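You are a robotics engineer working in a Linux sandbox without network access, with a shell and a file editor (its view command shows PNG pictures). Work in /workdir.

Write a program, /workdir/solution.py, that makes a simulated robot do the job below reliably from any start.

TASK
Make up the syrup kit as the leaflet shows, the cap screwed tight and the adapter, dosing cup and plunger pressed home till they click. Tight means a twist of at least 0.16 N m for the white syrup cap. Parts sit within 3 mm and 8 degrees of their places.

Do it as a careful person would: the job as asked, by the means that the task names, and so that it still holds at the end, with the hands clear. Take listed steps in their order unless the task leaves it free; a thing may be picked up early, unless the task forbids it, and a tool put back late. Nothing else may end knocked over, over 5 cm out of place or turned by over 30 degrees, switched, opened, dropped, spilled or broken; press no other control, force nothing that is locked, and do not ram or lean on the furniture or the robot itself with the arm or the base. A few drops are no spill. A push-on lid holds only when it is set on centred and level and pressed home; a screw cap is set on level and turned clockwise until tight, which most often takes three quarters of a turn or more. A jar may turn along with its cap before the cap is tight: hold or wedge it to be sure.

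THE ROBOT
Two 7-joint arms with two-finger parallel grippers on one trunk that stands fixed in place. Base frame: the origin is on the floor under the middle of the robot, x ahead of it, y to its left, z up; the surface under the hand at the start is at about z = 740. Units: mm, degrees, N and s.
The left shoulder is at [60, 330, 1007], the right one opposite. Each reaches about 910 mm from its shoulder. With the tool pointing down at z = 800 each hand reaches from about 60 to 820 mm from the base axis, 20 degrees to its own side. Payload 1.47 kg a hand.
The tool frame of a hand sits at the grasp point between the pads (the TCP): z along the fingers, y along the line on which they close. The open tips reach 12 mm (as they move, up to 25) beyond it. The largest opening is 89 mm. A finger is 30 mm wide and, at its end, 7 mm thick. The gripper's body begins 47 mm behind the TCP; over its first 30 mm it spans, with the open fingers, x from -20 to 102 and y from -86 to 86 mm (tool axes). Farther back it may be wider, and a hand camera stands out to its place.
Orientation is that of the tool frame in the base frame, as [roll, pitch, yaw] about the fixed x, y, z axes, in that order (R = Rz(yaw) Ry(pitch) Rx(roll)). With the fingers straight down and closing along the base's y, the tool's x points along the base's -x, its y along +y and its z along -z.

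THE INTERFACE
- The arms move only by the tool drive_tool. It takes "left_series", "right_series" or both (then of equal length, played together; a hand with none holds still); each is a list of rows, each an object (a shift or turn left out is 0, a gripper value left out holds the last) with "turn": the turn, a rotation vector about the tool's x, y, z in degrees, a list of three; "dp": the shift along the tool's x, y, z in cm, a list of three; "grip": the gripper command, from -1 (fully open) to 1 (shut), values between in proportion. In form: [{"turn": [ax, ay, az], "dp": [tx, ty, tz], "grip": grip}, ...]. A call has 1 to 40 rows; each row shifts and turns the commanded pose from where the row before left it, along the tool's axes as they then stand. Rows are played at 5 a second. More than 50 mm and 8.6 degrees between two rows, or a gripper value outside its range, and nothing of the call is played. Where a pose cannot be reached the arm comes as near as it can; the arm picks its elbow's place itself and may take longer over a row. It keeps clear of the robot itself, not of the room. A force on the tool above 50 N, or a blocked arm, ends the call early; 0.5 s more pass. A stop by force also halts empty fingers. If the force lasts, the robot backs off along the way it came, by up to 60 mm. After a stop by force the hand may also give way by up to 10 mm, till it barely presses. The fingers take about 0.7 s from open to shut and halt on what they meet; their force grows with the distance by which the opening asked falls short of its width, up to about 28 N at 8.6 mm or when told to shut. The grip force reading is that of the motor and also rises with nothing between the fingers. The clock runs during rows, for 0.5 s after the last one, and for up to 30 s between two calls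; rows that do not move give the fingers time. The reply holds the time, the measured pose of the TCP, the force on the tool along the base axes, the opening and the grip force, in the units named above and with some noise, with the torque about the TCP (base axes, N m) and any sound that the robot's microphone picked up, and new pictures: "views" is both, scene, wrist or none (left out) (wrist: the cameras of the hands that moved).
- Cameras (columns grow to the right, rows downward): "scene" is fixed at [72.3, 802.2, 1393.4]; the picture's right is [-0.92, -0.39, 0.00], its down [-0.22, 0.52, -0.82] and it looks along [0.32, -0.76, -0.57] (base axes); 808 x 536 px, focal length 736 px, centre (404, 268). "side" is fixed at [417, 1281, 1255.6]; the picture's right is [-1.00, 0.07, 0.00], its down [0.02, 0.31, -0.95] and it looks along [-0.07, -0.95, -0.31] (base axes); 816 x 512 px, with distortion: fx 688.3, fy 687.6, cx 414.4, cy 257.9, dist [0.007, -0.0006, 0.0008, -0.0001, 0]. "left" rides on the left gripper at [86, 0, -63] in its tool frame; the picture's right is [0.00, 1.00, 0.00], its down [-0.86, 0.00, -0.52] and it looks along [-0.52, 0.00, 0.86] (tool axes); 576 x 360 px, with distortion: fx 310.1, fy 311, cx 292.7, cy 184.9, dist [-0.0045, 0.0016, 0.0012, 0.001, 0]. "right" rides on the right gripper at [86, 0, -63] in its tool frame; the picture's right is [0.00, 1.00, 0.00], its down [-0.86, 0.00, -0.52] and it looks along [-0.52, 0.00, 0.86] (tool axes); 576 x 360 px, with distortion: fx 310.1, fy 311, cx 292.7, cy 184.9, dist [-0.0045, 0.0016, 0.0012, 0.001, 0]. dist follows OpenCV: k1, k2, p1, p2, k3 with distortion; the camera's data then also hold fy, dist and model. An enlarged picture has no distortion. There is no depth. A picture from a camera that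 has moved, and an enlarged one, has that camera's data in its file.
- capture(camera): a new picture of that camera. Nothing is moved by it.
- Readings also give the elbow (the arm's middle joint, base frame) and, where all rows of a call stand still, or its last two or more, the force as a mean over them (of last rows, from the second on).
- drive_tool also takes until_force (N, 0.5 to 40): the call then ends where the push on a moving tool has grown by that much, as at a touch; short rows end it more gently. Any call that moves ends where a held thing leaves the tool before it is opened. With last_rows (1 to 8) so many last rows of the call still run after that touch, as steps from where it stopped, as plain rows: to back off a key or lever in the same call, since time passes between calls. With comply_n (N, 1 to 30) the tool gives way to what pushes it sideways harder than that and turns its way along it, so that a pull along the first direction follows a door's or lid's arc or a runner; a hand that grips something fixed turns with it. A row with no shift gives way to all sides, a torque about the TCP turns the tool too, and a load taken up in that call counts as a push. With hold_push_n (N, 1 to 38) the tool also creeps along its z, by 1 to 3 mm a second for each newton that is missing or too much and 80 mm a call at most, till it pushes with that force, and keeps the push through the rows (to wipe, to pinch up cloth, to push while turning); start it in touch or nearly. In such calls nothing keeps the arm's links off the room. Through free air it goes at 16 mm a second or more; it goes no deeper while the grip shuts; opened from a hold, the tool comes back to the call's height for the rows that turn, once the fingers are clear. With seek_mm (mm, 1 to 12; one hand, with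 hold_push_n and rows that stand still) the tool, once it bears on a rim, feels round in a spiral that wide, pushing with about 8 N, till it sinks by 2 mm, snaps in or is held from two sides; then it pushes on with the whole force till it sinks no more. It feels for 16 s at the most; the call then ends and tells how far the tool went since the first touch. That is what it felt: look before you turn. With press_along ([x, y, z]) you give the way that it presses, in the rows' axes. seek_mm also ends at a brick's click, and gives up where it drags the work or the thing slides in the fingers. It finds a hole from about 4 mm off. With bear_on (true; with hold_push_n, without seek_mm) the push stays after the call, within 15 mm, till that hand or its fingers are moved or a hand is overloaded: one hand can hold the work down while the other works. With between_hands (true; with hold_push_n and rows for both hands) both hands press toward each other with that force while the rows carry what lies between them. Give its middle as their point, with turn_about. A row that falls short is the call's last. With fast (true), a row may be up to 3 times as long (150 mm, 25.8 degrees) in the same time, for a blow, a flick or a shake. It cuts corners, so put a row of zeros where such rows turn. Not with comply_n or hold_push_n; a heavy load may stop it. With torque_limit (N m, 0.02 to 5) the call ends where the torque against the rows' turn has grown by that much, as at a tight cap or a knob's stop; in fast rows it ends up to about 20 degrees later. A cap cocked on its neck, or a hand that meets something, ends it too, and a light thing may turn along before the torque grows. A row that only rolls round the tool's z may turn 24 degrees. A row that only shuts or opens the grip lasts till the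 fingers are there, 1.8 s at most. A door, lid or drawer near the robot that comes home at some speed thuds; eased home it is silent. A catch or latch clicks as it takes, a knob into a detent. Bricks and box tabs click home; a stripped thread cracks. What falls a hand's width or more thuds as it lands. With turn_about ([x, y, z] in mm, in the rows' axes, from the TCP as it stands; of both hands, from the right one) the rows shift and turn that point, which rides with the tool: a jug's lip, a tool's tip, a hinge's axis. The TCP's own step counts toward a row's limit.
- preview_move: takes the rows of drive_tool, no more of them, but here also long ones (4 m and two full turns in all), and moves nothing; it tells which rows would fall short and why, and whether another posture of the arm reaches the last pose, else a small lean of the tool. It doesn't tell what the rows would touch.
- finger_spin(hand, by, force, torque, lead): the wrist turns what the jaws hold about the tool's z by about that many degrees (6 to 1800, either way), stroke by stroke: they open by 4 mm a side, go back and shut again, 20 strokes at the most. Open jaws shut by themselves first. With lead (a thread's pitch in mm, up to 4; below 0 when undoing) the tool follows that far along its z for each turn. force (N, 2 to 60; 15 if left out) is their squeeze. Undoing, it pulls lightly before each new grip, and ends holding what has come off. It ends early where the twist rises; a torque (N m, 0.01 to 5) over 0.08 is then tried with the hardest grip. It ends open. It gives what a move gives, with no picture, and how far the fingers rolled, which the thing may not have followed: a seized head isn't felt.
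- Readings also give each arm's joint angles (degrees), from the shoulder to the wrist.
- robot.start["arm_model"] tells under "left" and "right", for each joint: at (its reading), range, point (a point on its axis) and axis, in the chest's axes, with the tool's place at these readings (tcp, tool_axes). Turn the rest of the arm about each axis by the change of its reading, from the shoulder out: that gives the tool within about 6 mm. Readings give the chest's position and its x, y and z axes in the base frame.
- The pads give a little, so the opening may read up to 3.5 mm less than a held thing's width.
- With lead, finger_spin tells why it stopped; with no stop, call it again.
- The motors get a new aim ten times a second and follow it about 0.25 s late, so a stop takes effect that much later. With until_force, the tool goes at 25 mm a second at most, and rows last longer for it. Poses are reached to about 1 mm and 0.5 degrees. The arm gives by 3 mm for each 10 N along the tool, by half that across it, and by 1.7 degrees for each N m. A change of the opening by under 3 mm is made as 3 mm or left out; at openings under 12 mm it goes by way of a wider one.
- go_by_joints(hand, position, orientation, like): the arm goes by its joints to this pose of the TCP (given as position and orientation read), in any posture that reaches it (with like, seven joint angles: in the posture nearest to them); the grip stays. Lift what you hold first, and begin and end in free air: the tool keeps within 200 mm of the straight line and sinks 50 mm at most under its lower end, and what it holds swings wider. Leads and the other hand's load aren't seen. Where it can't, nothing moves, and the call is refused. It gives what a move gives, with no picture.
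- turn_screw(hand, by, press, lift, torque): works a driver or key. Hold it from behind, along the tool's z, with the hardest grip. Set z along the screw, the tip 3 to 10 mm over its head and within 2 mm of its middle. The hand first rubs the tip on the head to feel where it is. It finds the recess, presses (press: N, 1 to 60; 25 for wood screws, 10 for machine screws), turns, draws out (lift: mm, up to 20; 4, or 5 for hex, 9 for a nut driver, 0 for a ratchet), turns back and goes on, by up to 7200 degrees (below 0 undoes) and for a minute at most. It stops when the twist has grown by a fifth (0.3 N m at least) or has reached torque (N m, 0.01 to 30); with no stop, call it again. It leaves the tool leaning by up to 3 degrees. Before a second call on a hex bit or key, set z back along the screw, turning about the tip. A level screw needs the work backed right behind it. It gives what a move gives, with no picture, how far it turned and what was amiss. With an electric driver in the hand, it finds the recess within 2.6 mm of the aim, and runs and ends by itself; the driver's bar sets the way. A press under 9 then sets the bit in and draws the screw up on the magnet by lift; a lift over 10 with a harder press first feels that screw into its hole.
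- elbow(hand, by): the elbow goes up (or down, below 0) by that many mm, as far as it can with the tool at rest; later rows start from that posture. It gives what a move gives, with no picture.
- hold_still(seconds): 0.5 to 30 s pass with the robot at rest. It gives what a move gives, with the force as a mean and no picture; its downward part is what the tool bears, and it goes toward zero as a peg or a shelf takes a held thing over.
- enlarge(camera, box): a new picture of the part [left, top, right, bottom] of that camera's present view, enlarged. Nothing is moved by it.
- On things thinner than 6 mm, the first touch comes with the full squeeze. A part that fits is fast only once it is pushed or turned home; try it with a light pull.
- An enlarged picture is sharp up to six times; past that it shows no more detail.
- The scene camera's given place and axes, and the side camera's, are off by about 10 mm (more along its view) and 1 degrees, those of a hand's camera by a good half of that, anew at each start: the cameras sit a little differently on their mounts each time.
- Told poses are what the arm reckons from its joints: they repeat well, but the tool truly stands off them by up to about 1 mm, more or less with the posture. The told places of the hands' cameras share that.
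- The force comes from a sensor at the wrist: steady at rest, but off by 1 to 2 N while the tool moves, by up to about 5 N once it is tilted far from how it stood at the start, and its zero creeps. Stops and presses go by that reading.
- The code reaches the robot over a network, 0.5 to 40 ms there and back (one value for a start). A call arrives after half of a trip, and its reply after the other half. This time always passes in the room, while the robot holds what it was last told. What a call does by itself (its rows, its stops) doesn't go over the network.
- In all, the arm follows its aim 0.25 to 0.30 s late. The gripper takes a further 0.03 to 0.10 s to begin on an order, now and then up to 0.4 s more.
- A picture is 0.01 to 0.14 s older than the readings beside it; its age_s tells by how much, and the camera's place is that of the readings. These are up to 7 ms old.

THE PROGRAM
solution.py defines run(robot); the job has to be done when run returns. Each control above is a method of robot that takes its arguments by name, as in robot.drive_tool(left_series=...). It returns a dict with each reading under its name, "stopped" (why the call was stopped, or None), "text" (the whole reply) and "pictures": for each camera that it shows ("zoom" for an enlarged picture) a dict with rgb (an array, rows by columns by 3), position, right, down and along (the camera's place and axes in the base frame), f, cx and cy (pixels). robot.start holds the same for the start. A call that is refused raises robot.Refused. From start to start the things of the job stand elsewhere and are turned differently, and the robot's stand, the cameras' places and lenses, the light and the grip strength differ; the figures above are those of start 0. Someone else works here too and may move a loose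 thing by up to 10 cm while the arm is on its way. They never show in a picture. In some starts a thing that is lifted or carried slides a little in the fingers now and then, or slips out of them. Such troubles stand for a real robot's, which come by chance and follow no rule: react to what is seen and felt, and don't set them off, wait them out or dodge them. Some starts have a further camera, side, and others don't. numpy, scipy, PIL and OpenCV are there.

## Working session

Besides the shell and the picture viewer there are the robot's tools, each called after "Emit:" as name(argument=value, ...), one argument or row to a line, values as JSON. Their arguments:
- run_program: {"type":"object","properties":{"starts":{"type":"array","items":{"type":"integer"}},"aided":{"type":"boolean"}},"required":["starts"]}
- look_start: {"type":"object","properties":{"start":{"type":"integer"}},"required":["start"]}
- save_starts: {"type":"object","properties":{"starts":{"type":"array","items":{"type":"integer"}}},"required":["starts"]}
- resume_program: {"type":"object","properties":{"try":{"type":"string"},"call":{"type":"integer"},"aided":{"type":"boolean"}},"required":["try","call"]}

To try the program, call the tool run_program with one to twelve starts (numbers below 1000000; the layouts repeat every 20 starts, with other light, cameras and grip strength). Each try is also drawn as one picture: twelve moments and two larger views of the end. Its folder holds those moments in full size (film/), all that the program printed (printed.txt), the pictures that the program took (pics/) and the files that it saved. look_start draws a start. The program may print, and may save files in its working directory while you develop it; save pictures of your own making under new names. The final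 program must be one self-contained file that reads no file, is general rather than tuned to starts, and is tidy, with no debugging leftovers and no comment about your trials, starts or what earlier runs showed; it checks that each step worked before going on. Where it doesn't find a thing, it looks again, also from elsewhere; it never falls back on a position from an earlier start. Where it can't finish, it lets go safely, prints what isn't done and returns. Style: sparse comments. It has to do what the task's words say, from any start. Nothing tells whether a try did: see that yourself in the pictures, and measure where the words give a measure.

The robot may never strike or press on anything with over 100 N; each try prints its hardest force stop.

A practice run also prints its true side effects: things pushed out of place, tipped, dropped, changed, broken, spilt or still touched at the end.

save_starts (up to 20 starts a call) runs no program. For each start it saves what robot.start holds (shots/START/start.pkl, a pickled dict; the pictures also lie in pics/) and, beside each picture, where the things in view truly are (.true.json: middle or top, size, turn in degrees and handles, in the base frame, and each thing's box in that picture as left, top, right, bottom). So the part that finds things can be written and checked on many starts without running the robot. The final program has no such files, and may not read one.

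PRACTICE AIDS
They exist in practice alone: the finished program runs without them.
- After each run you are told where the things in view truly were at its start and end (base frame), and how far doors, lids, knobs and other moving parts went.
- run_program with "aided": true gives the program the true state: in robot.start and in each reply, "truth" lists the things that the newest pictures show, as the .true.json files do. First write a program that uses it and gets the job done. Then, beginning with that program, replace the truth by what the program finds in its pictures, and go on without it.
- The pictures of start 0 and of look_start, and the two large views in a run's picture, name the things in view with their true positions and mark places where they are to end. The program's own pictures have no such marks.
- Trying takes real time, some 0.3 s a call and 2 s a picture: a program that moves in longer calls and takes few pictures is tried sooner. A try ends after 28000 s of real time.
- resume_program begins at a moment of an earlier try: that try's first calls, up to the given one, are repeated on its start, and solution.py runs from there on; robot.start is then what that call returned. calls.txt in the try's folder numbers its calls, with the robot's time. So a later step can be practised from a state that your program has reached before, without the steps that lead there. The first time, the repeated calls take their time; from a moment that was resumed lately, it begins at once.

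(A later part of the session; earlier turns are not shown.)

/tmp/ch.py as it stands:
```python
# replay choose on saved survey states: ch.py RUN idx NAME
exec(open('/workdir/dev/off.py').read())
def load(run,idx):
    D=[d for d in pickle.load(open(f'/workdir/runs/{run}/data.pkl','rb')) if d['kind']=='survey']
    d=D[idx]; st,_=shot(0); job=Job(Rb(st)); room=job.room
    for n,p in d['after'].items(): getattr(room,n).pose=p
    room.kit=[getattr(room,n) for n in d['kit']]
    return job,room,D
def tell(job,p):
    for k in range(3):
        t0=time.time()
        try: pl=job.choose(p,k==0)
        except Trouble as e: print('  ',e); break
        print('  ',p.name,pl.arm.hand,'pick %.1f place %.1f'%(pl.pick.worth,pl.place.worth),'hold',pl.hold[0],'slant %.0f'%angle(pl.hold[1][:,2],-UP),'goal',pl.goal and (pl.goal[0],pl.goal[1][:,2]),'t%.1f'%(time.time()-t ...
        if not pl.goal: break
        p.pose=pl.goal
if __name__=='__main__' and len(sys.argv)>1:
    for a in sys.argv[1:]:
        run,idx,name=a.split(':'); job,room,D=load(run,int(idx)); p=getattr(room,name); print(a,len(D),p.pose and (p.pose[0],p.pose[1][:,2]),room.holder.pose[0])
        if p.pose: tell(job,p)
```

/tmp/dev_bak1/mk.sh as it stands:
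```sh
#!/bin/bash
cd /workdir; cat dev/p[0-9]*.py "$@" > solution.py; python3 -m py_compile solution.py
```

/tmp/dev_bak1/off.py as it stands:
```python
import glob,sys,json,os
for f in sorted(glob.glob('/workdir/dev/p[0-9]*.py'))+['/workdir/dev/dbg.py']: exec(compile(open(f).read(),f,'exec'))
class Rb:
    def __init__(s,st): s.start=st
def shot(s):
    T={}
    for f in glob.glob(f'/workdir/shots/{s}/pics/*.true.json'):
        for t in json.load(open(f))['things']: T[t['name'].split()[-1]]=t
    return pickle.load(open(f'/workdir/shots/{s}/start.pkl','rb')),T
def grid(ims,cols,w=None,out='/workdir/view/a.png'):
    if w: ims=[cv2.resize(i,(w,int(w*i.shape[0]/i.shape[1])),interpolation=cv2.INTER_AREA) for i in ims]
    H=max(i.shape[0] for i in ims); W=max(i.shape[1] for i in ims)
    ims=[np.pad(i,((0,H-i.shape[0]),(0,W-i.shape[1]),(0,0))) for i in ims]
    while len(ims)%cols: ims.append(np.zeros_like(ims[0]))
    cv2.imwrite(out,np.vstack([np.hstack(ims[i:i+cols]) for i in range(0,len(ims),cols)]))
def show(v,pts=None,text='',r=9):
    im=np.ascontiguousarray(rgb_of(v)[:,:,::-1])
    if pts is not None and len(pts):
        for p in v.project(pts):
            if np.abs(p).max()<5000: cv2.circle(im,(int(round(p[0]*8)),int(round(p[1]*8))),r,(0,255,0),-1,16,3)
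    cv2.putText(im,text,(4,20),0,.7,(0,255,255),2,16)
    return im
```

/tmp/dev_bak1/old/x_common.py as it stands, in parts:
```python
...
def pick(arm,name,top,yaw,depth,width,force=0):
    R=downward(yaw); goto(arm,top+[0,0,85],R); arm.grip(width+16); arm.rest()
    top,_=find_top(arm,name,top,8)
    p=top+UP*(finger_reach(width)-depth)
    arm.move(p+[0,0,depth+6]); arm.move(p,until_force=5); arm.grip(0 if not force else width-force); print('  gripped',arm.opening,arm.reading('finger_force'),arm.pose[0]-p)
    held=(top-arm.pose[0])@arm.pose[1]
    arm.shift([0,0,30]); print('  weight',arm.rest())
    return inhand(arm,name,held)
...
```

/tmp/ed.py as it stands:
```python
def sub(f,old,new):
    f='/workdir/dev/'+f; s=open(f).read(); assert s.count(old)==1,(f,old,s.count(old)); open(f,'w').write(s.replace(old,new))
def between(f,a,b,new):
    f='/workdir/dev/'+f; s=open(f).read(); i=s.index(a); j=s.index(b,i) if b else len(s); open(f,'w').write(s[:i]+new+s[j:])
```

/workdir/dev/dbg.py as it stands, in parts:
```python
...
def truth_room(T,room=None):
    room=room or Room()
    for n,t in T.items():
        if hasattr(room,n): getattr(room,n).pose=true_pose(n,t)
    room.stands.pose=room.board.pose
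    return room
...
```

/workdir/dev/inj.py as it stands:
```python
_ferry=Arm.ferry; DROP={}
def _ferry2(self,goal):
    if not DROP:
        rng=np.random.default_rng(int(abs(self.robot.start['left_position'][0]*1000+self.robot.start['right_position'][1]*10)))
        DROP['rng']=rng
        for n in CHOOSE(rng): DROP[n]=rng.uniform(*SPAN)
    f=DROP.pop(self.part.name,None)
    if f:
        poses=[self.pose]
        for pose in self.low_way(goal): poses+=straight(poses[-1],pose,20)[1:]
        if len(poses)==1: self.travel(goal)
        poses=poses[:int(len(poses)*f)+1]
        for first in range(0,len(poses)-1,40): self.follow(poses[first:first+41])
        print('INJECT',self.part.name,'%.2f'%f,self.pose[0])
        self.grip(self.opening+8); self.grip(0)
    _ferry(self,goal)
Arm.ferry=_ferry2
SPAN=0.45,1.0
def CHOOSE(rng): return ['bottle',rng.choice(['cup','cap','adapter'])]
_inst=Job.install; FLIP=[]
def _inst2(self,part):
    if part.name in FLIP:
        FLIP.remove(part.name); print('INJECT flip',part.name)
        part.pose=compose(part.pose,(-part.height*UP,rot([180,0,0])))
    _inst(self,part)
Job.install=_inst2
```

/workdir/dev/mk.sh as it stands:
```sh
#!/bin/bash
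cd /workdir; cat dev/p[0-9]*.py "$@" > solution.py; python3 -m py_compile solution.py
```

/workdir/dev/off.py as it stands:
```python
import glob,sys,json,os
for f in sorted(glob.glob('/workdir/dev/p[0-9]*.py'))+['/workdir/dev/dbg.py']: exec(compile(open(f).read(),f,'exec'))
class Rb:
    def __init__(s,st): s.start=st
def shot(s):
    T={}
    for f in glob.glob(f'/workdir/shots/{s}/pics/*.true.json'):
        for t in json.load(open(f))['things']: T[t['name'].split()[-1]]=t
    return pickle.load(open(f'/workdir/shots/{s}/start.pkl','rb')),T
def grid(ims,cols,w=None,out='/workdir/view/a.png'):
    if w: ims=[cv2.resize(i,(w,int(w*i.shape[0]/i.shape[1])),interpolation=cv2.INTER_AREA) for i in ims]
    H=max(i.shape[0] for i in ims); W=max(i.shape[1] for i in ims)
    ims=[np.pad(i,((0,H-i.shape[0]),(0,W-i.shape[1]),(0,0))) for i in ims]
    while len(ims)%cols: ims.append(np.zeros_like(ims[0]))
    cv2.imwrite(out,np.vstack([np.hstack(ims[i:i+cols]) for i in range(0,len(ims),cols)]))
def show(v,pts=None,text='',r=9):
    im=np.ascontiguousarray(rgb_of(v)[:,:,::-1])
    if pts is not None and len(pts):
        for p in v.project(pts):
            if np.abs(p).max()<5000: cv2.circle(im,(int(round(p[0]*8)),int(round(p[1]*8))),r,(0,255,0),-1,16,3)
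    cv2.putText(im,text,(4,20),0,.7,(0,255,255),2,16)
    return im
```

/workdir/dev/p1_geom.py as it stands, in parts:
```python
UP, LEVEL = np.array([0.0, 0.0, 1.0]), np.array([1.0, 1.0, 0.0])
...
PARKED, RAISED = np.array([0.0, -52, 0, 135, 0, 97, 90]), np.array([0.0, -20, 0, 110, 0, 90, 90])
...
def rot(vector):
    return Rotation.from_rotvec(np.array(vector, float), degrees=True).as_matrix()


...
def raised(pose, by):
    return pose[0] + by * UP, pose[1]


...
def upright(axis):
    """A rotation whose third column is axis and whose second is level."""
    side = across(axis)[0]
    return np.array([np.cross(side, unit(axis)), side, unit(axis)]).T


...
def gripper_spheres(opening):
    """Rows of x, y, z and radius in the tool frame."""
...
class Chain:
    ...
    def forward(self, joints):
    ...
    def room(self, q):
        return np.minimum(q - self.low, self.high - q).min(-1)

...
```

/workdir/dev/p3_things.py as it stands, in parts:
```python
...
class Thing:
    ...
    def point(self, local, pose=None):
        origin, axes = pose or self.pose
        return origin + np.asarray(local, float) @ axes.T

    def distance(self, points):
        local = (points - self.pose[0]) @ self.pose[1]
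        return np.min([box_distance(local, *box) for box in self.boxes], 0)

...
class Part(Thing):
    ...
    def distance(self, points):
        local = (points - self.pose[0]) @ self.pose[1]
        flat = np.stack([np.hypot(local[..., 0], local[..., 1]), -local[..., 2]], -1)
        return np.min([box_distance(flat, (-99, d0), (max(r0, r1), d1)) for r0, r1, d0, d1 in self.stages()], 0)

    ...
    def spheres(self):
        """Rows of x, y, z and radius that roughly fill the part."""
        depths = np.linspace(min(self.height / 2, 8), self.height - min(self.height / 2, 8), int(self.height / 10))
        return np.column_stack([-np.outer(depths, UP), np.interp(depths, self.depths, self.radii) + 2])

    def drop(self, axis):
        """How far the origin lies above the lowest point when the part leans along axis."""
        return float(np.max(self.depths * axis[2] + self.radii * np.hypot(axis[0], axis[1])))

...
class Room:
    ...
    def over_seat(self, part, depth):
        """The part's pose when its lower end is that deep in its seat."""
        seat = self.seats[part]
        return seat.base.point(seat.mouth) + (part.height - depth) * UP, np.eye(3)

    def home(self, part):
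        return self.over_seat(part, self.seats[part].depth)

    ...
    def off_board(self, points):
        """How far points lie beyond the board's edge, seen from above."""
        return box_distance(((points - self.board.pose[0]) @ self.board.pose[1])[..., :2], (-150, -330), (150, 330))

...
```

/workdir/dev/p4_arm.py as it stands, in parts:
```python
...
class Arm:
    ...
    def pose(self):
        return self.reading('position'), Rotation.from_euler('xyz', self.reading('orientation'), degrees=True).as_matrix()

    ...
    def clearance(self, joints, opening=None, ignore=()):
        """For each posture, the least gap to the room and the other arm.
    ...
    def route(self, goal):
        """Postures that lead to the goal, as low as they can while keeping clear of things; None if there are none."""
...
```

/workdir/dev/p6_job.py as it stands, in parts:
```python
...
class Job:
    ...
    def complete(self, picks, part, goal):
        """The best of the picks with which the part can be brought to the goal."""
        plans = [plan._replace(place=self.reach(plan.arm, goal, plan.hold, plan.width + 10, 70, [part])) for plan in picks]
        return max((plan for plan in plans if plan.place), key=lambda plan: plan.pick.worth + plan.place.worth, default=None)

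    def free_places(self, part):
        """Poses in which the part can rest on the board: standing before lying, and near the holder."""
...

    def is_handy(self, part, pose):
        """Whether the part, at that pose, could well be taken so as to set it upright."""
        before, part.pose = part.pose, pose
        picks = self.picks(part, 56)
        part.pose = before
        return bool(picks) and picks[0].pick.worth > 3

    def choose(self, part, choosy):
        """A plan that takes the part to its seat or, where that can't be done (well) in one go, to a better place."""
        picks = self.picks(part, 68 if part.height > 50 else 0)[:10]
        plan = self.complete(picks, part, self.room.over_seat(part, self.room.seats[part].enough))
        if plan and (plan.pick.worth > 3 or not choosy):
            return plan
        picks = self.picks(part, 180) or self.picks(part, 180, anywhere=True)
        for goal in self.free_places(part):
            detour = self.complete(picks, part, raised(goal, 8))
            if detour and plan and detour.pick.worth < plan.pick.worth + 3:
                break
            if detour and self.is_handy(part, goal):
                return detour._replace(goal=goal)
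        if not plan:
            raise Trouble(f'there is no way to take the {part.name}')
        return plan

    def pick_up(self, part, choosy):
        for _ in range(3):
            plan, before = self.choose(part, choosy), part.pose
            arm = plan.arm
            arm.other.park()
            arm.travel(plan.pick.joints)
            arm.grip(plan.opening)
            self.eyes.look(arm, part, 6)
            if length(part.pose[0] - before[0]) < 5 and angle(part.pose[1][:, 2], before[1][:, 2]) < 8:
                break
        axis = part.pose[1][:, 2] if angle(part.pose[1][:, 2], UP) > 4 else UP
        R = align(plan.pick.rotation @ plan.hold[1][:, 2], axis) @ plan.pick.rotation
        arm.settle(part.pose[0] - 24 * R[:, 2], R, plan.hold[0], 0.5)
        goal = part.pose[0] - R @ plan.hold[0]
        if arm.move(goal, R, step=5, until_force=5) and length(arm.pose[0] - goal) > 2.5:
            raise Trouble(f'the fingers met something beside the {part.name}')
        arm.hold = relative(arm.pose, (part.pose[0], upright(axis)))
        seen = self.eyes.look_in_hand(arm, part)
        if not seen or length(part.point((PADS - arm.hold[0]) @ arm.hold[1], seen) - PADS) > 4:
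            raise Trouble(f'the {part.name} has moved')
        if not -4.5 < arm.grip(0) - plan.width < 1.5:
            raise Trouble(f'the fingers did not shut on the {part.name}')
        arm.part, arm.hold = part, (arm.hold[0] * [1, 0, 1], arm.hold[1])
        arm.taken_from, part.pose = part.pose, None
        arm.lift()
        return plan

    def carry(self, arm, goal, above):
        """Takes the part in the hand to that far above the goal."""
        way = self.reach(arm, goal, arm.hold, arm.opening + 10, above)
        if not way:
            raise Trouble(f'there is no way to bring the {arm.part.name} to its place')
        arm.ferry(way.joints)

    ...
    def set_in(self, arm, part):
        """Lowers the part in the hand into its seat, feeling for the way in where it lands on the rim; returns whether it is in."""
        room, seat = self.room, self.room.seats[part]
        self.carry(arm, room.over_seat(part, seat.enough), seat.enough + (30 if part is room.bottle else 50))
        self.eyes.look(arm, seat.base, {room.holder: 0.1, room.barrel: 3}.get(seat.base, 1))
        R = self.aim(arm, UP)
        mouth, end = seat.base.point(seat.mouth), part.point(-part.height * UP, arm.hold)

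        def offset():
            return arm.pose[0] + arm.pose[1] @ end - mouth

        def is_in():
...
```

```bash
cd /workdir; f() { grep -v -E 'find_holder|   -> \[' runs/$1/log.txt | awk "/$2/{f=1} f" | grep -v -E '^ +(adapter|cap|barrel|plunger|cup) \[' | sed -E 's/ +/ /g; s/look_in_hand/inh/; s/\[ /[/g; s/ sup ([0-9.]+) \[[^]]*\]/ \1/' | cut -c1-125 | head -$3; }; f 045_start314 INJECT 62; echo; f 045_start316 'INJECT cup' 75
```

```text
INJECT bottle 0.59 [455.6 126.4 904.6]
Setback: the bottle slipped out of the fingers
#266 free_hands
#330 survey 39 views
 bottle [0.39] [0.39 0.18 0.04 0. ] [474.63 17.87 765.92] 89 err [0.46 0.16 -2.08] 0.7 
#330 pick_up bottle
 #342 look l bottle 0.63 moved [-0.07 -0.2 2.21] 0.5 err [0.39 -0.04 0.12] 0.2
 #349 inh l bottle 0.69 moved [0. 0.04 0.18] 0.3 err [0.42 -0.12 0.28] 0.2
#351 put_down left 
 l drive t 468.2 [512.5, -40.2, 883.1] F [-0.1, -0.1, 0.0] Tz 0.01 w 0.0 stop 13 (left): the held thing left the tool
Setback: the bottle slipped out of the fingers
#352 free_hands
#432 survey 50 views
 bottle [0.36] [0.36 0.15 0.12 0.05] [698.91 -42.48 759.96] 89 err [1.01 0.34 -0.04] 1.1 
#492 survey 32 views
#492 pick_up bottle
 #502 look r bottle 0.72 moved [-0. -0.99 0.06] 1.4 err [1.01 -0.64 0.02] 0.4
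 #509 inh r bottle 0.90 moved [-0. -0.07 0.28] 0.0 err [1.04 -0.55 -0.25] 0.4
#511 put_down right 
 r go_by t 656.3 [694.2, -58.7, 910.6] F [0.5, -0.3, -0.1] Tz 0.11 w 0.0 stopped (right): the held thing left the tool
Setback: the bottle slipped out of the fingers
#512 free_hands
#596 survey 52 views
 bottle [0.4] [0.4 0.11 0. ] [709.84 2.51 760.7 ] 91 err [4.3 -93.43 0.7 ] 179.2 
#642 survey 24 views
#642 pick_up bottle
 #654 look l bottle 0.61 moved [0.99 -1.21 -1.03] 0.8 err [5.29 -94.64 -0.33] 179.4
 #659 inh l bottle 0.82 moved [-0.85 -0.25 -0.19] 0.3 err [4.96 -94.94 0.23] 179.4
#661 put_down left 
 #666 inh l bottle 0.79 moved [-0.56 0.23 1.06] 0.4 err [-95.43 -1.47 0.58] 178.9
 l drive t 838.6 [606.9, -54.0, 784.7] F [-0.4, -0.1, 0.0] Tz 0.0 w 38.9 stop 14 (left): FORCE
 #683 look l bottle 0.09 moved [0. 0. 0.] 0.0 err [-2.43 29.07 -0.99] 1.0
Setback: the bottle is not where it was
#683 free_hands
 l drive t 852.6 [626.1, -31.2, 856.4] F [0.2, -0.4, -0.3] Tz -0.03 w 63.1 left hand out of reach, approached as far as the a
#763 survey 50 views
 bottle [0.42] [0.42 0.05 0.03 0. ] [516.46 -92.13 767.32] 90 err [0.45 -0.31 -0.68] 0.5 
#823 survey 32 views
#823 pick_up bottle
 #832 look r bottle 0.65 moved [-0.7 -0.05 0.24] 0.7 err [-0.25 -0.36 -0.44] 0.5
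 #836 inh r bottle 0.94 moved [0.23 -0.05 0.25] 0.3 err [-0.28 -0.41 -0.48] 0.3
#838 set_in right bottle
 #857 look r holder 0.92 moved [0.02 -0.04 0.86] 0.0 err [0.02 -0.34 -0.45] 0.0
 #859 inh r bottle 0.91 moved [0.31 -0.34 0.28] 0.5 err [0.06 -0.69 -0.39] 0.7
 r drive t 1027.8 [512.3, 129.6, 809.0] F [-0.5, -0.5, -0.8] Tz 0.09 w 39.6 stop 19 (right): FORCE
 #873 look r bottle 0.73 moved [-1.04 -1.24 -4.67] 0.4 err [0.81 0.36 -0.08] 0.4
#873 pick_up adapter
 #888 look l adapter 0.88 moved [-0.89 -0.06 -0.33] 0.7 err [-0.08 -0.17 -0.15] 0.4
 #892 inh l adapter 1.00 moved [-0.08 -0.06 0.04] 0.3 err [-0.17 -0.11 0.01] 0.3
#894 set_in left adapter
 #902 look l bottle 0.69 moved [-0.72 0.02 -0.09] 0.7 err [0.09 0.38 -0.55] 0.4
 #904 inh l adapter 0.88 moved [-0.09 -0.01 -0.29] 0.8 err [0.19 -0.26 -0.76] 0.9
 l drive t 1079.4 [520.3, 136.7, 870.8] F [0.3, -0.3, 0.8] Tz 0.01 w 23.5 stop 9 (left): FORCE
 #918 look l adapter 0.83 moved [-0.24 0.29 -1.12] 0.8 err [-0.37 0.18 -0.58] 0.8
#918 press adapter
 #926 look l adapter 0.84 moved [0.23 0.2 0.11] 0.1 err [-0.14 0.38 -0.47] 0.8
 l drive t 1101.4 [521.3, 137.0, 872.8] F [0.6, -0.3, 0.7] Tz 0.0 w 0.0 stop 6 (left): FORCE
 l drive t 1107.8 [521.3, 137.1, 871.1] F [-0.8, -0.3, 23.1] Tz 0.0 w 0.0 heard: snap
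#937 pick_up cap
 #945 look l cap 0.77 moved [-0.78 -0.11 0.05] 0.3 err [-0.38 0.37 0.12] 0.2
 #951 inh l cap 0.85 moved [-0.14 0.15 0.43] 0.4 err [-0.43 0.25 -0.11] 0.4
#953 set_in left cap

INJECT cup 0.72 [397. 31.7 911.4]
Setback: the cup slipped out of the fingers
#458 free_hands
#529 survey 40 views
#529 pick_up cup
 #540 look l cup 0.74 moved [0.22 0.36 0.89] 0.2 err [0.08 0.73 21.13] 179.8
 #547 inh l cup 0.84 moved [-0.83 -0.46 1.4 ] 1.1 err [-0.38 1.15 20.13] 178.9
#549 set_in left cup
 #557 look l cap 0.77 moved [1.6 -1.88 -1.17] 0.6 err [0.45 0.13 -0.53] 0.1
 #559 inh l cup 0.75 moved [-0.02 -0.27 -0.34] 0.2 err [0.4 0.67 21.97] 179.8
 l drive t 664.1 [426.8, 51.7, 886.7] F [0.1, -0.2, 0.4] Tz 0.01 w 33.8 stop 4 (left): FORCE
 l drive t 665.7 [427.1, 51.7, 886.6] F [0.1, 0.4, 1.0] Tz 0.01 w 33.8 stop 5 (left): FORCE
 l drive t 682.9 [426.9, 52.2, 885.9] F [0.5, -1.3, 7.4] Tz 0.01 w 33.5 the left tool went since the first touch: [-0.6, 0.6,
#570 set_in left cup
 #578 look l cap 0.78 moved [0.88 -0.7 0.78] 0.1 err [0.1 0.48 -0.67] 0.2
 #580 inh l cup 0.77 moved [-0.04 -0.3 -0.65] 0.2 err [0.42 0.15 22.02] 178.7
 l drive t 700.0 [427.4, 52.9, 886.1] F [-0.1, 0.1, 0.5] Tz 0.01 w 33.5 stop 4 (left): FORCE
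 l drive t 701.7 [427.7, 52.8, 886.1] F [0.0, 0.0, 1.0] Tz 0.01 w 33.5 stop 6 (left): FORCE
 l drive t 718.9 [427.6, 53.5, 886.2] F [1.4, -1.3, 6.8] Tz 0.0 w 33.5 the left tool went since the first touch: [-0.7, 1.1, 
#591 set_in left cup
 #599 look l cap 0.77 moved [0.79 -0.99 0.03] 0.3 err [0.45 0.01 -0.5 ] 0.3
 #601 inh l cup 0.76 moved [-0.13 -0.51 0.55] 0.6 err [1.06 0.86 20.96] 178.6
 l drive t 736.0 [426.9, 52.0, 886.2] F [0.4, -0.1, 0.7] Tz 0.01 w 33.5 stop 5 (left): FORCE
 l drive t 737.9 [426.5, 51.8, 886.3] F [0.7, 0.8, 1.9] Tz 0.01 w 33.5 stop 7 (left): FORCE
 l drive t 755.0 [426.5, 52.7, 886.0] F [0.8, -0.9, 7.4] Tz 0.0 w 33.5 the left tool went since the first touch: [-0.9, 0.7, 
#612 put_down left 
 #616 inh l cup 0.80 moved [-1.19 0.63 1.51] 0.8 err [-0.45 0.52 19.74] 177.9
 l drive t 768.4 [293.6, 38.0, 783.3] F [0.2, 0.3, 0.3] Tz 0.01 w 33.5 stop 15 (left): FORCE
 #627 look l cup 0.76 moved [0.18 -0.88 0.87] 0.1 err [0.57 0.78 0.86] 0.1
#627 pick_up cup
 #641 look r cup 0.71 moved [-0.42 -0.62 0.39] 0.3 err [0.14 0.16 1.25] 0.3
 #648 inh r cup 1.00 moved [0.23 -0.28 -0.04] 0.1 err [0. -0.04 1.54] 0.2
#650 put_down right 
 #673 inh r cup 0.79 moved [0.36 -0.5 0.13] 0.8 err [-21.25 0.66 1.09] 178.8
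 r drive t 831.6 [322.6, 131.0, 781.1] F [1.2, -1.3, 4.2] Tz -0.15 w 33.5 stop 13 (right): FORCE
 #691 look r cup 0.62 moved [2.51 -5.54 0.31] 0.8 err [-19.94 0.51 0.31] 179.8
#691 pick_up cup
 #705 look l cup 0.64 moved [-0.23 0.16 -1.4 ] 0.5 err [-20.17 0.67 -1.1 ] 179.6
 #710 inh l cup 0.98 moved [0.08 -0.45 -0.1 ] 0.4 err [-19.95 1.03 -0.71] 179.8
#712 put_down left 
 #716 inh l cup 0.84 moved [-0.94 -0.08 0.01] 1.4 err [-21.78 0.16 -0.62] 178.4
 l drive t 883.0 [293.4, 40.0, 780.9] F [0.1, 0.1, 1.0] Tz 0.01 w 33.8 stop 15 (left): FORCE
 #730 look l cup 0.65 moved [1.79 0.06 -1.21] 0.3 err [-20.16 0.04 -1.22] 179.7
#730 pick_up cup
 #738 look l cup 0.67 moved [-0.08 -0. -0. ] 0.0 err [-20.24 0.04 -1.22] 179.7
 #745 inh l cup 0.98 moved [-0.06 -0.55 -0.04] 0.4 err [-20.31 0.5 -0.88] 179.9
#747 put_down left 
 #751 inh l cup 0.83 moved [-2.09 -0.12 0.05] 0.8 err [-22.33 0.71 -1.56] 179.4
 l drive t 923.1 [294.3, 39.5, 779.8] F [0.1, 0.2, 1.2] Tz 0.01 w 34.6 stop 15 (left): FORCE
 #765 look l cup 0.59 moved [2.77 1.48 -0.7 ] 0.7 err [-20.53 0.44 -0.71] 179.4
#765 pick_up cup
 #773 look l cup 0.64 moved [-0.26 0.23 -0.48] 0.5 err [-20.79 0.67 -1.18] 179.5
 #780 inh l cup 0.98 moved [-0.08 -0.09 -0.62] 0.4 err [-20.96 0.94 -0.97] 179.5
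#782 put_down left 
 #786 inh l cup 0.84 moved [-4.04 -0.51 0.03] 1.4 err [-24.89 0.51 -3.19] 178.9
 l drive t 963.1 [295.7, 38.2, 778.7] F [-0.1, 0.0, 0.4] Tz 0.01 w 34.6 stop 16 (left): FORCE
 #800 look l cup 0.65 moved [5. 0.94 -1. ] 0.4 err [-21.07 -0.03 -1.01] 179.6
#800 pick_up cup
 #808 look l cup 0.67 moved [0.07 -0.53 -0.09] 0.2 err [-21.01 -0.56 -1.1 ] 179.4
 #815 inh l cup 0.91 moved [-0.04 0.06 -0.19] 0.9 err [-20.84 -0.73 -0.63] 179.5
#817 put_down left 
 #821 inh l cup 0.79 moved [-0.25 -0.78 0.09] 0.6 err [-19.72 -0.47 -1.1 ] 179.3
 l drive t 1005.8 [292.8, 35.6, 781.1] F [-0.3, 0.1, 1.1] Tz 0.01 w 33.8 stop 15 (left): FORCE
 #832 look l cup 0.69 moved [-0.45 -2.18 -0.77] 0.4 err [-20.4 -0.13 -0.78] 179.6
#832 pick_up cup
 #840 look l cup 0.66 moved [0.32 0.49 -0.36] 0.6 err [-20.09 0.36 -1.14] 179.6
 #847 inh l cup 0.97 moved [-0.09 -0.34 0.04] 0.4 err [-19.95 0.7 -0.9 ] 179.8
#849 put_down left 
 #853 inh l cup 0.81 moved [-7.74 -0.71 0.5 ] 4.7 err [-28.5 0.85 -4.16] 175.2
 l drive t 1046.3 [298.8, 39.1, 779.1] F [0.0, -0.3, 1.5] Tz 0.03 w 34.6 stop 17 (left): FORCE
 #864 look l cup 0.64 moved [8.85 2.38 -0.81] 0.5 err [-20.12 -0. -0.82] 179.5
Setback: the cup could not be brought into a good position
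#864 free_hands
#918 survey 29 views
#918 pick_up cup
```

```bash
cd /workdir; cat > /tmp/e1.py <<'EOF'
exec(open('/tmp/ed.py').read())
between('p6_job.py','    def is_handy(','    def choose(','''    def is_handy(self, part, pose):
        """Whether the part, from that pose, could well be set upright: on the board if it can stand, or else in its seat."""
        before, part.pose = part.pose, pose
        picks = [plan for plan in self.picks(part, 68) if plan.pick.worth > 3]
        part.pose = before
        goals = [raised(goal, 8) for goal in self.free_places(part) if goal[1][2, 2] > 0.9]
        return any(self.complete(picks, part, goal) for goal in goals or [self.room.entering(part)])

''')
sub('p6_job.py',"self.complete(picks, part, self.room.over_seat(part, self.room.seats[part].enough))","self.complete(picks, part, self.room.entering(part))")
sub('p6_job.py',"self.carry(arm, room.over_seat(part, seat.enough), seat.enough","self.carry(arm, room.entering(part), seat.enough")
sub('p3_things.py','''    def home(self, part):
''','''    def entering(self, part):
        return self.over_seat(part, self.seats[part].enough)

    def home(self, part):
''')
EOF
python3 /tmp/e1.py; cat > /tmp/t3.py <<'EOF'
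# random resting poses of each part: how many regrasps till the seat
exec(open('/workdir/dev/off.py').read())
from multiprocessing import Pool
def one(k):
    rng=np.random.default_rng(k); st,T=shot(k%20); job=Job(Rb(st)); room=truth_room(T,job.room)
    i=[0,0,1,2,2,3,3,4,5][rng.integers(9)]; p=room.parts[i]
    for q in room.parts[:i]: q.pose=room.home(q); room.kit.append(q)
    lean=rng.choice([l for l in p.rests if l])
    while 1:
        axis=rot(rng.uniform(0,360)*UP)@rot([0,lean,0])@UP; c=room.holder.pose[0]*LEVEL+[rng.normal(-20,70),rng.normal(0,110),0]
        p.pose=c+axis*LEVEL*p.height/2+(748+p.drop(axis))*UP,upright(axis)
        pts=p.point(p.rims[:,0])
        if room.off_board(pts).max()<0 and room.distance(pts,[p,room.board]).min()>1: break
    o='%d %s %d at %s:'%(k,p.name,lean,c[:2].round()); t0=time.time()
    for n in range(6):
        try: pl=job.choose(p,n==0)
        except Trouble: o+=' NONE'; break
        o+=' %s%.0f/%.0f'%(pl.arm.hand[0],pl.pick.worth,pl.place.worth)
        if not pl.goal: break
        p.pose=pl.goal; o+='L' if pl.goal[1][2,2]<.9 else 'S'
    else: o+=' LOOP'
    return o+' t%.0f'%(time.time()-t0)
with Pool(int(os.cpu_count())) as P:
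    R=P.map(one,range(int(sys.argv[1])),1)
import collections
print(collections.Counter((r.split()[1],r.split()[2],r.count('/'),'NONE' in r,'LOOP' in r) for r in R))
for r in R:
    if 'NONE' in r or 'LOOP' in r or int(r.split('t')[-1])>40: print(r)
EOF
nproc; time OMP_NUM_THREADS=1 timeout 570 python3 /tmp/t3.py 70
```

```text
2
Counter({('bottle', '90', 1, False, False): 14, ('cap', '180', 3, False, False): 11, ('cup', '180', 3, False, False): 7, ('barrel', '85', 1, False, False): 6, ('plunger', '87', 1, False, False): 6, ('cup', '90', 2, False, False): 6, ('plunger', '87', 2, False, False): 5, ('cap', '90', 2, False, False): 5, ('barrel', '85', 2, False, False): 3, ('bottle', '90', 2, False, False): 2, ('adapter', '180', 0, True, False): 1, ('adapter', '72', 0, True, False): 1, ('cap', '180', 0, True, False): 1, ('adapter', '72', 2, False, False): 1, ('cap', '90', 3, False, False): 1})
21 adapter 180 at [266.  95.]: NONE t4
38 adapter 72 at [507. 224.]: NONE t6
43 cap 180 at [619. -63.]: NONE t2
real	3m53.900s
user	7m26.585s
sys	0m2.455s
```

```bash
cd /workdir; sed -i "s/^def CHOOSE.*/def CHOOSE(rng): return []/; s/FLIP=\[\]/FLIP=['cap','cup']/" dev/inj.py; dev/mk.sh dev/dbg.py dev/dbg2.py dev/inj.py
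```

```text
(no output)
```

Emit:
run_program(
  starts=[316,318,319,320,321],
  aided=true,
)

```text
start 316: the program ran to its end; ended at 1719 s after 1402 calls; force stops 0; side effects: none; picture: runs/046_start316/film.png
truly, at the start (base frame, mm): beige kit holder middle [422.0, 32.0, 766.0], turned -93.0 degrees; brown syrup bottle middle [322.0, 148.0, 795.0], turned 130.0 degrees; oral syringe barrel middle [388.0, -88.0, 758.0], turned 165.0 degrees; teal neck adapter middle [499.0, 54.0, 754.0], turned 122.0 degrees; white syrup cap middle [501.0, 200.0, 758.0], turned -147.0 degrees; clear dosing cup middle [301.0, 5.0, 759.0], turned -40.0 degrees; purple plunger middle [343.0, -139.0, 788.0], turned -93.0 degrees; syrup work board middle [392.0, 34.0, 757.0], turned -93.0 degrees; syrup leaflet middle [720.0, -92.0, 873.0], turned -103.0 degrees
truly, at the end (base frame, mm): beige kit holder middle [426.0, 32.0, 766.0], turned -96.0 degrees; brown syrup bottle middle [430.0, 54.0, 799.0], turned 39.0 degrees; oral syringe barrel middle [423.0, -1.0, 790.0], turned 169.0 degrees; teal neck adapter middle [430.0, 54.0, 841.0], turned 2.0 degrees; white syrup cap middle [430.0, 54.0, 841.0], turned -155.0 degrees; clear dosing cup middle [430.0, 54.0, 842.0], turned 138.0 degrees; purple plunger middle [423.0, -1.0, 803.0], turned -78.0 degrees
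Setback: the right arm did not get to its goal
Setback: the right arm did not get to its goal
Setback: the right arm did not get to its goal
Setback: the right arm did not get to its goal
Setback: the right arm did not get to its goal
The kit is made up.

start 318: the program ran to its end; ended at 1398 s after 1205 calls; force stops 0; side effects: none; picture: runs/046_start318/film.png
truly, at the start (base frame, mm): beige kit holder middle [466.0, 176.0, 766.0], turned -87.0 degrees; brown syrup bottle middle [389.0, 287.0, 795.0], turned 174.0 degrees; oral syringe barrel middle [544.0, 49.0, 758.0], turned 150.0 degrees; teal neck adapter middle [592.0, 216.0, 750.0], turned 5.0 degrees; white syrup cap middle [575.0, 169.0, 758.0], turned -15.0 degrees; clear dosing cup middle [445.0, 73.0, 759.0], turned -10.0 degrees; purple plunger middle [406.0, -3.0, 788.0], turned -87.0 degrees; syrup work board middle [436.0, 174.0, 757.0], turned -87.0 degrees; syrup leaflet middle [742.0, 28.0, 873.0], turned -87.0 degrees
truly, at the end (base frame, mm): beige kit holder middle [465.0, 176.0, 766.0], turned -90.0 degrees; brown syrup bottle middle [465.0, 197.0, 799.0], turned 135.0 degrees; oral syringe barrel middle [464.0, 142.0, 790.0], turned -165.0 degrees; teal neck adapter middle [465.0, 197.0, 841.0], turned 106.0 degrees; white syrup cap middle [465.0, 197.0, 841.0], turned 154.0 degrees; clear dosing cup middle [465.0, 197.0, 842.0], turned -118.0 degrees; purple plunger middle [463.0, 142.0, 803.0], turned -49.0 degrees; syrup work board middle [436.0, 174.0, 757.0], turned -87.0 degrees
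Setback: there is no free way for the right arm
Setback: there is no free way for the right arm
Setback: there is no free way for the right arm
Setback: there is no free way for the right arm
Setback: the barrel does not sit in its place
The kit is made up.

start 319: the program ran to its end; ended at 1702 s after 1289 calls; force stops 0; side effects: none; picture: runs/046_start319/film.png
truly, at the start (base frame, mm): beige kit holder middle [406.0, 21.0, 766.0], turned -93.0 degrees; brown syrup bottle middle [454.0, 309.0, 795.0], turned -36.0 degrees; oral syringe barrel middle [469.0, 202.0, 758.0], turned -69.0 degrees; teal neck adapter middle [362.0, 289.0, 754.0], turned 178.0 degrees; white syrup cap middle [280.0, 150.0, 758.0], turned -58.0 degrees; clear dosing cup middle [247.0, -10.0, 759.0], turned 135.0 degrees; purple plunger middle [328.0, -151.0, 788.0], turned -93.0 degrees; syrup work board middle [376.0, 22.0, 757.0], turned -93.0 degrees; syrup leaflet middle [682.0, 25.0, 873.0], turned -85.0 degrees
truly, at the end (base frame, mm): beige kit holder middle [412.0, 21.0, 766.0], turned -95.0 degrees; brown syrup bottle middle [414.0, 42.0, 799.0], turned -110.0 degrees; oral syringe barrel middle [409.0, -13.0, 790.0], turned 165.0 degrees; teal neck adapter middle [414.0, 42.0, 841.0], turned 118.0 degrees; white syrup cap middle [414.0, 42.0, 841.0], turned 94.0 degrees; clear dosing cup middle [414.0, 42.0, 842.0], turned 1.0 degrees; purple plunger middle [410.0, -13.0, 803.0], turned -79.0 degrees
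Setback: the cup slipped out of the fingers
The kit is made up.

start 320: the program ran to its end; ended at 2118 s after 1673 calls; force stops 0; side effects: none; picture: runs/046_start320/film.png
truly, at the start (base frame, mm): beige kit holder middle [421.0, 50.0, 766.0], turned -89.0 degrees; brown syrup bottle middle [322.0, 169.0, 795.0], turned 101.0 degrees; oral syringe barrel middle [283.0, 34.0, 758.0], turned -140.0 degrees; teal neck adapter middle [507.0, 226.0, 754.0], turned 49.0 degrees; white syrup cap middle [401.0, 362.0, 758.0], turned -125.0 degrees; clear dosing cup middle [551.0, -127.0, 756.0], turned 5.0 degrees; purple plunger middle [353.0, -126.0, 788.0], turned -89.0 degrees; syrup work board middle [391.0, 49.0, 757.0], turned -89.0 degrees; syrup leaflet middle [709.0, 1.0, 873.0], turned -88.0 degrees
truly, at the end (base frame, mm): beige kit holder middle [422.0, 46.0, 766.0], turned -91.0 degrees; brown syrup bottle middle [423.0, 67.0, 799.0], turned 45.0 degrees; oral syringe barrel middle [421.0, 12.0, 790.0], turned 104.0 degrees; teal neck adapter middle [423.0, 67.0, 841.0], turned -40.0 degrees; white syrup cap middle [423.0, 67.0, 841.0], turned 108.0 degrees; clear dosing cup middle [423.0, 67.0, 842.0], turned -71.0 degrees; purple plunger middle [421.0, 12.0, 803.0], turned -74.0 degrees
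Setback: the adapter has moved
Setback: the cup is not where it was
Setback: the right arm did not get to its goal
Setback: the right arm did not get to its goal
Setback: the right arm did not get to its goal
The kit is made up.

start 321: the program ran to its end; ended at 1357 s after 1029 calls; force stops 0; side effects: none; picture: runs/046_start321/film.png
truly, at the start (base frame, mm): beige kit holder middle [411.0, -91.0, 766.0], turned -86.0 degrees; brown syrup bottle middle [504.0, -94.0, 795.0], turned -26.0 degrees; oral syringe barrel middle [528.0, 41.0, 755.0], turned 41.0 degrees; teal neck adapter middle [432.0, -178.0, 754.0], turned -78.0 degrees; white syrup cap middle [332.0, -109.0, 758.0], turned 62.0 degrees; clear dosing cup middle [486.0, -347.0, 759.0], turned -117.0 degrees; purple plunger middle [354.0, -270.0, 788.0], turned -86.0 degrees; syrup leaflet middle [673.0, -6.0, 873.0], turned -89.0 degrees; syrup work board middle [381.0, -93.0, 757.0], turned -86.0 degrees
truly, at the end (base frame, mm): beige kit holder middle [414.0, -87.0, 766.0], turned -90.0 degrees; brown syrup bottle middle [415.0, -65.0, 799.0], turned 71.0 degrees; oral syringe barrel middle [415.0, -121.0, 790.0], turned -103.0 degrees; teal neck adapter middle [415.0, -65.0, 841.0], turned -26.0 degrees; white syrup cap middle [415.0, -65.0, 841.0], turned -76.0 degrees; clear dosing cup middle [415.0, -65.0, 842.0], turned -2.0 degrees; purple plunger middle [415.0, -121.0, 803.0], turned -70.0 degrees; syrup work board middle [381.0, -93.0, 757.0], turned -86.0 degrees
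Setback: there is no way to bring the cap to its place
The kit is made up.
```

```bash
cd /workdir; g() { grep -v -E 'find_holder|   -> \[' runs/$1/log.txt | grep -B$2 -A$3 "$4" | sed -E 's/ +/ /g; s/look_in_hand/inh/; s/\[ /[/g; s/ sup ([0-9.]+) \[[^]]*\]/ \1/' | cut -c1-210 | head -$5; }; g 046_start316 4 1 'did not get' 26; echo ====; g 046_start320 3 1 'did not get' 14; echo ====; g 046_start318 4 1 'no free way' 24; echo ===;  g 046_start318 7 1 'does not sit' 10; echo ===; g 046_start321 4 2 'no way' 10
```

```text
 #284 look l cap 0.65 moved [0.71 5.16 -0.47] 2.4 err [-2.54 0.75 -0.66] 1.7
#284 pick_up cap
 refused go_by_joints it found no way there; nothing moved
 r drive t 355.6 [292.6, 156.2, 846.1] F [0.8, 0.9, -3.4] Tz -0.11 w 88.9 right hand out of reach, approached as far as the arm can: row 12 (row 12: the arm would meet the other arm; short by 7.0 mm and 1.0 deg
Setback: the right arm did not get to its goal
#290 free_hands
--
 #539 look l cup 0.64 moved [1.71 0.29 -0.47] 0.7 err [0.39 0.8 -0.57] 0.7
#539 pick_up cup
 refused go_by_joints it found no way there; nothing moved
 r drive t 686.1 [284.3, 162.5, 837.2] F [1.0, 0.0, -2.8] Tz -0.01 w 88.9 right hand out of reach, approached as far as the arm can: row 13 (row 13: the arm would meet the other arm; short by 13.0 mm and 2.0 de
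Setback: the right arm did not get to its goal
#545 free_hands
--
 plunger [0.73] [0.73 0.03 0.03 0.02] [343.08 -139.24 827.46] 0 err [0.08 -0.24 -0.54] 0.4 
#617 pick_up cup
 refused go_by_joints it found no way there; nothing moved
 r drive t 754.0 [283.8, 165.3, 838.6] F [0.6, 0.0, -2.7] Tz -0.02 w 88.9 right hand out of reach, approached as far as the arm can: row 9 (row 9: the arm would meet the other arm; short by 12.0 mm and 1.0 degr
Setback: the right arm did not get to its goal
#619 free_hands
--
 plunger [0.67] [0.67] [343.28 -138.88 828.45] 0 err [0.28 0.12 0.45] 0.3 
#675 pick_up cup
 refused go_by_joints it found no way there; nothing moved
 r drive t 813.7 [282.8, 165.4, 835.3] F [0.5, 0.2, -3.1] Tz -0.04 w 88.9 right hand out of reach, approached as far as the arm can: row 13 (row 13: the arm would meet the other arm; short by 9.0 mm and 1.0 deg
Setback: the right arm did not get to its goal
====
#929 pick_up cup
 refused go_by_joints it found no way there; nothing moved
 r drive t 1200.6 [315.0, 174.5, 837.3] F [0.7, -2.1, -0.1] Tz 0.26 w 88.8 right hand out of reach, approached as far as the arm can: row 13 (row 13: the arm would meet the other arm; short by 14.0 mm and 4.0 d
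Setback: the right arm did not get to its goal
#935 free_hands
--
#1153 pick_up cup
 refused go_by_joints it found no way there; nothing moved
 r drive t 1503.9 [312.5, 173.0, 837.9] F [1.0, -1.8, -0.3] Tz 0.23 w 88.8 right hand out of reach, approached as far as the arm can: row 13 (row 13: the arm would meet the other arm; short by 15.0 mm and 5.0 d
Setback: the right arm did not get to its goal
#1159 free_hands
--
#1230 pick_up cup
 refused go_by_joints it found no way there; nothing moved
====
 #292 inh l cap 0.77 moved [-2.34 -0.36 -0.53] 13.1 err [-2.3 0.4 3.46] 14.1
 l drive t 389.8 [470.5, 310.2, 781.5] F [-0.8, 1.4, 0.7] Tz 0.13 w 31.2 stop 14 (left): FORCE
 #306 look l cap 0.69 moved [4.67 -4.42 1.05] 1.7 err [-0.17 0.53 0.25] 1.0
#306 pick_up cap
Setback: there is no free way for the right arm
#309 free_hands
--
 #661 inh l cup 0.82 moved [-0.42 -0.43 -0.65] 1.4 err [-23.42 1.72 0.58] 174.9
 l drive t 816.7 [471.9, 310.5, 776.3] F [-0.9, 1.9, 0.9] Tz 0.19 w 34.1 stop 15 (left): FORCE
 #672 look l cup 0.62 moved [3.59 -0.75 0.41] 6.3 err [-22.43 0.41 -0.29] 173.7
#672 pick_up cup
Setback: there is no free way for the right arm
#675 free_hands
--
 cup [0.35] [0.35 0.35 0.23 0.17] [441.09 309.91 766.18] 91 err [-22.91 -0.09 0.18] 179.4 
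 barrel [0.5] [0.5 0.39 0.16 0.14] [556.46 84.42 762.22] 85 err [-2.47 0.64 0.91] 1.8 
 plunger [0.64] [0.64 0.6 0. 0. ] [405.61 -4. 828.11] 0 err [-0.39 -1. 0.11] 0.1 
#737 pick_up cup
Setback: there is no free way for the right arm
#737 free_hands
--
 plunger [0.67] [0.67 0.63 0.14 0.12] [405.27 -3.5 829.2 ] 0 err [-0.73 -0.5 1.2 ] 0.2 
#853 survey 24 views
 cup [0.36] [0.36 0.31 0.3 0.1 ] [441.1 309.73 765.2 ] 90 err [-22.9 -0.27 -0.8 ] 179.5 
===
#1048 set_in left barrel
 #1057 look l holder 0.82 moved [-0.62 1.25 -1.47] 0.1 err [0.14 0.28 -0.63] 0.1
 #1059 inh l barrel 0.50 moved [-2.9 0.51 4.52] 10.9 err [-3.47 3.56 -0.16] 9.1
 l drive t 1244.9 [481.1, 117.5, 828.8] F [-0.3, 1.8, 1.3] Tz 0.07 w 15.2 stop 8 (left): FORCE
 l drive t 1246.6 [481.2, 117.2, 828.6] F [-0.5, 1.8, 2.0] Tz 0.06 w 15.2 stop 6 (left): FORCE
 l drive t 1254.3 [481.9, 116.7, 814.4] F [-1.1, 2.6, 1.2] Tz 0.12 w 14.8 the left tool went since the first touch: [0.6, -0.9, -14.0] stop 3 (left): it sank and bears again, or is held from two sides
 #1074 look l barrel 0.42 moved [9.35 6.19 -5.54] 5.6 err [14.42 -1.36 4.81] 8.5
Setback: the barrel does not sit in its place
#1074 free_hands
===
#319 pick_up cap
 #330 look r cap 0.65 moved [-0.97 -0.47 -2.71] 0.3 err [-20.65 -0.72 -0.37] 178.8
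 #337 inh r cap 0.63 moved [0.01 -0.02 -0.04] 0.3 err [-20.97 -0.84 -0.33] 179.1
#339 put_down right 
Setback: there is no way to bring the cap to its place
#339 free_hands
#343 put_down right 
```

```bash
cd /workdir; cat > /tmp/t1.py <<'EOF'
import sys; sys.argv=sys.argv[:1]
exec(open('/tmp/ch.py').read())
def load2(run,n):
    D=[d for d in pickle.load(open(f'/workdir/runs/{run}/data.pkl','rb')) if d['kind']=='survey' and d['n']==n]
    d=D[0]; st,_=shot(0); st=dict(st); job=Job(Rb(st)); room=job.room
    for n,p in d['after'].items(): getattr(room,n).pose=p
    room.kit=[getattr(room,n) for n in d['kit']]
    for a in job.arms: st[a.hand+'_joint angles']=PARKED
    return job,room
for run,n in ('046_start316',617),('046_start316',675),('046_start320',1153),('046_start318',737):
    job,room=load2(run,n); p=room.cup; pl=job.choose(p,True); arm=pl.arm; q=pl.pick.joints
    tcp,tool=[v[0] for v in arm.chain.forward(q)[:2]]
    c,r=arm.chain.spheres(q,gripper_spheres(88.8)); o,s=arm.other.chain.spheres(PARKED,gripper_spheres(88.8))
    d=np.linalg.norm(c[0][:,None]-o[0],axis=-1)-r[:,None]-s; i,j=np.unravel_index(d.argmin(),d.shape)
    print(run,arm.hand,'worth %.1f'%pl.pick.worth,q,tcp,tool[:,2],'wrist',tcp-200*tool[:,2],'gap %.0f'%d.min(),i,c[0][i],r[i],j,o[0][j],s[j],'clear',arm.clearance(q),'route',bool(arm.route(q)))
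print(arm.other.chain.forward(PARKED)[0], arm.other.chain.forward(PARKED)[2])
EOF
python3 /tmp/t1.py; grep -h -E 'would meet' runs/*/log.txt | sed -E 's/.*(the arm would meet [a-z ]+).*/\1/' | sort | uniq -c; grep -l -E 'would meet' runs/*/log.txt; grep -c refused runs/0[34]*/log.txt | grep -v ':0'
```

```text
046_start316 right worth 4.5 [ 80.12  24.48   0.   116.   -63.13  51.25 126.7 ] [278.79 172.36 830.47] [ 0.71  0.01 -0.71] wrist [137.37 171.26 971.89] gap 59 20 [ 104.26  171.03 1004.97] 46.0 0 [  59.97  329.92 1007.  ] 60.0 clear [19.3] route True
046_start316 right worth 4.5 [ 80.09  24.29   0.   116.25 -63.21  51.18 126.7 ] [278.79 171.39 830.73] [ 0.71  0.01 -0.71] wrist [137.37 170.17 972.15] gap 60 20 [ 104.27  169.91 1005.23] 46.0 0 [  59.97  329.92 1007.  ] 60.0 clear [19.48] route True
     23 the arm would meet the other arm
runs/046_start316/log.txt
runs/046_start320/log.txt
runs/032_start43/log.txt:1
runs/032_start45/log.txt:1
runs/042_start300/log.txt:1
runs/046_start316/log.txt:5
runs/046_start319/log.txt:1
runs/046_start320/log.txt:4Traceback (most recent call last):
  File "/tmp/t1.py", line 11, in <module>
    job,room=load2(run,n); p=room.cup; pl=job.choose(p,True); arm=pl.arm; q=pl.pick.joints
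             ~~~~~^^^^^^^
  File "/tmp/t1.py", line 5, in load2
    d=D[0]; st,_=shot(0); st=dict(st); job=Job(Rb(st)); room=job.room
      ~^^^
IndexError: list index out of range
```

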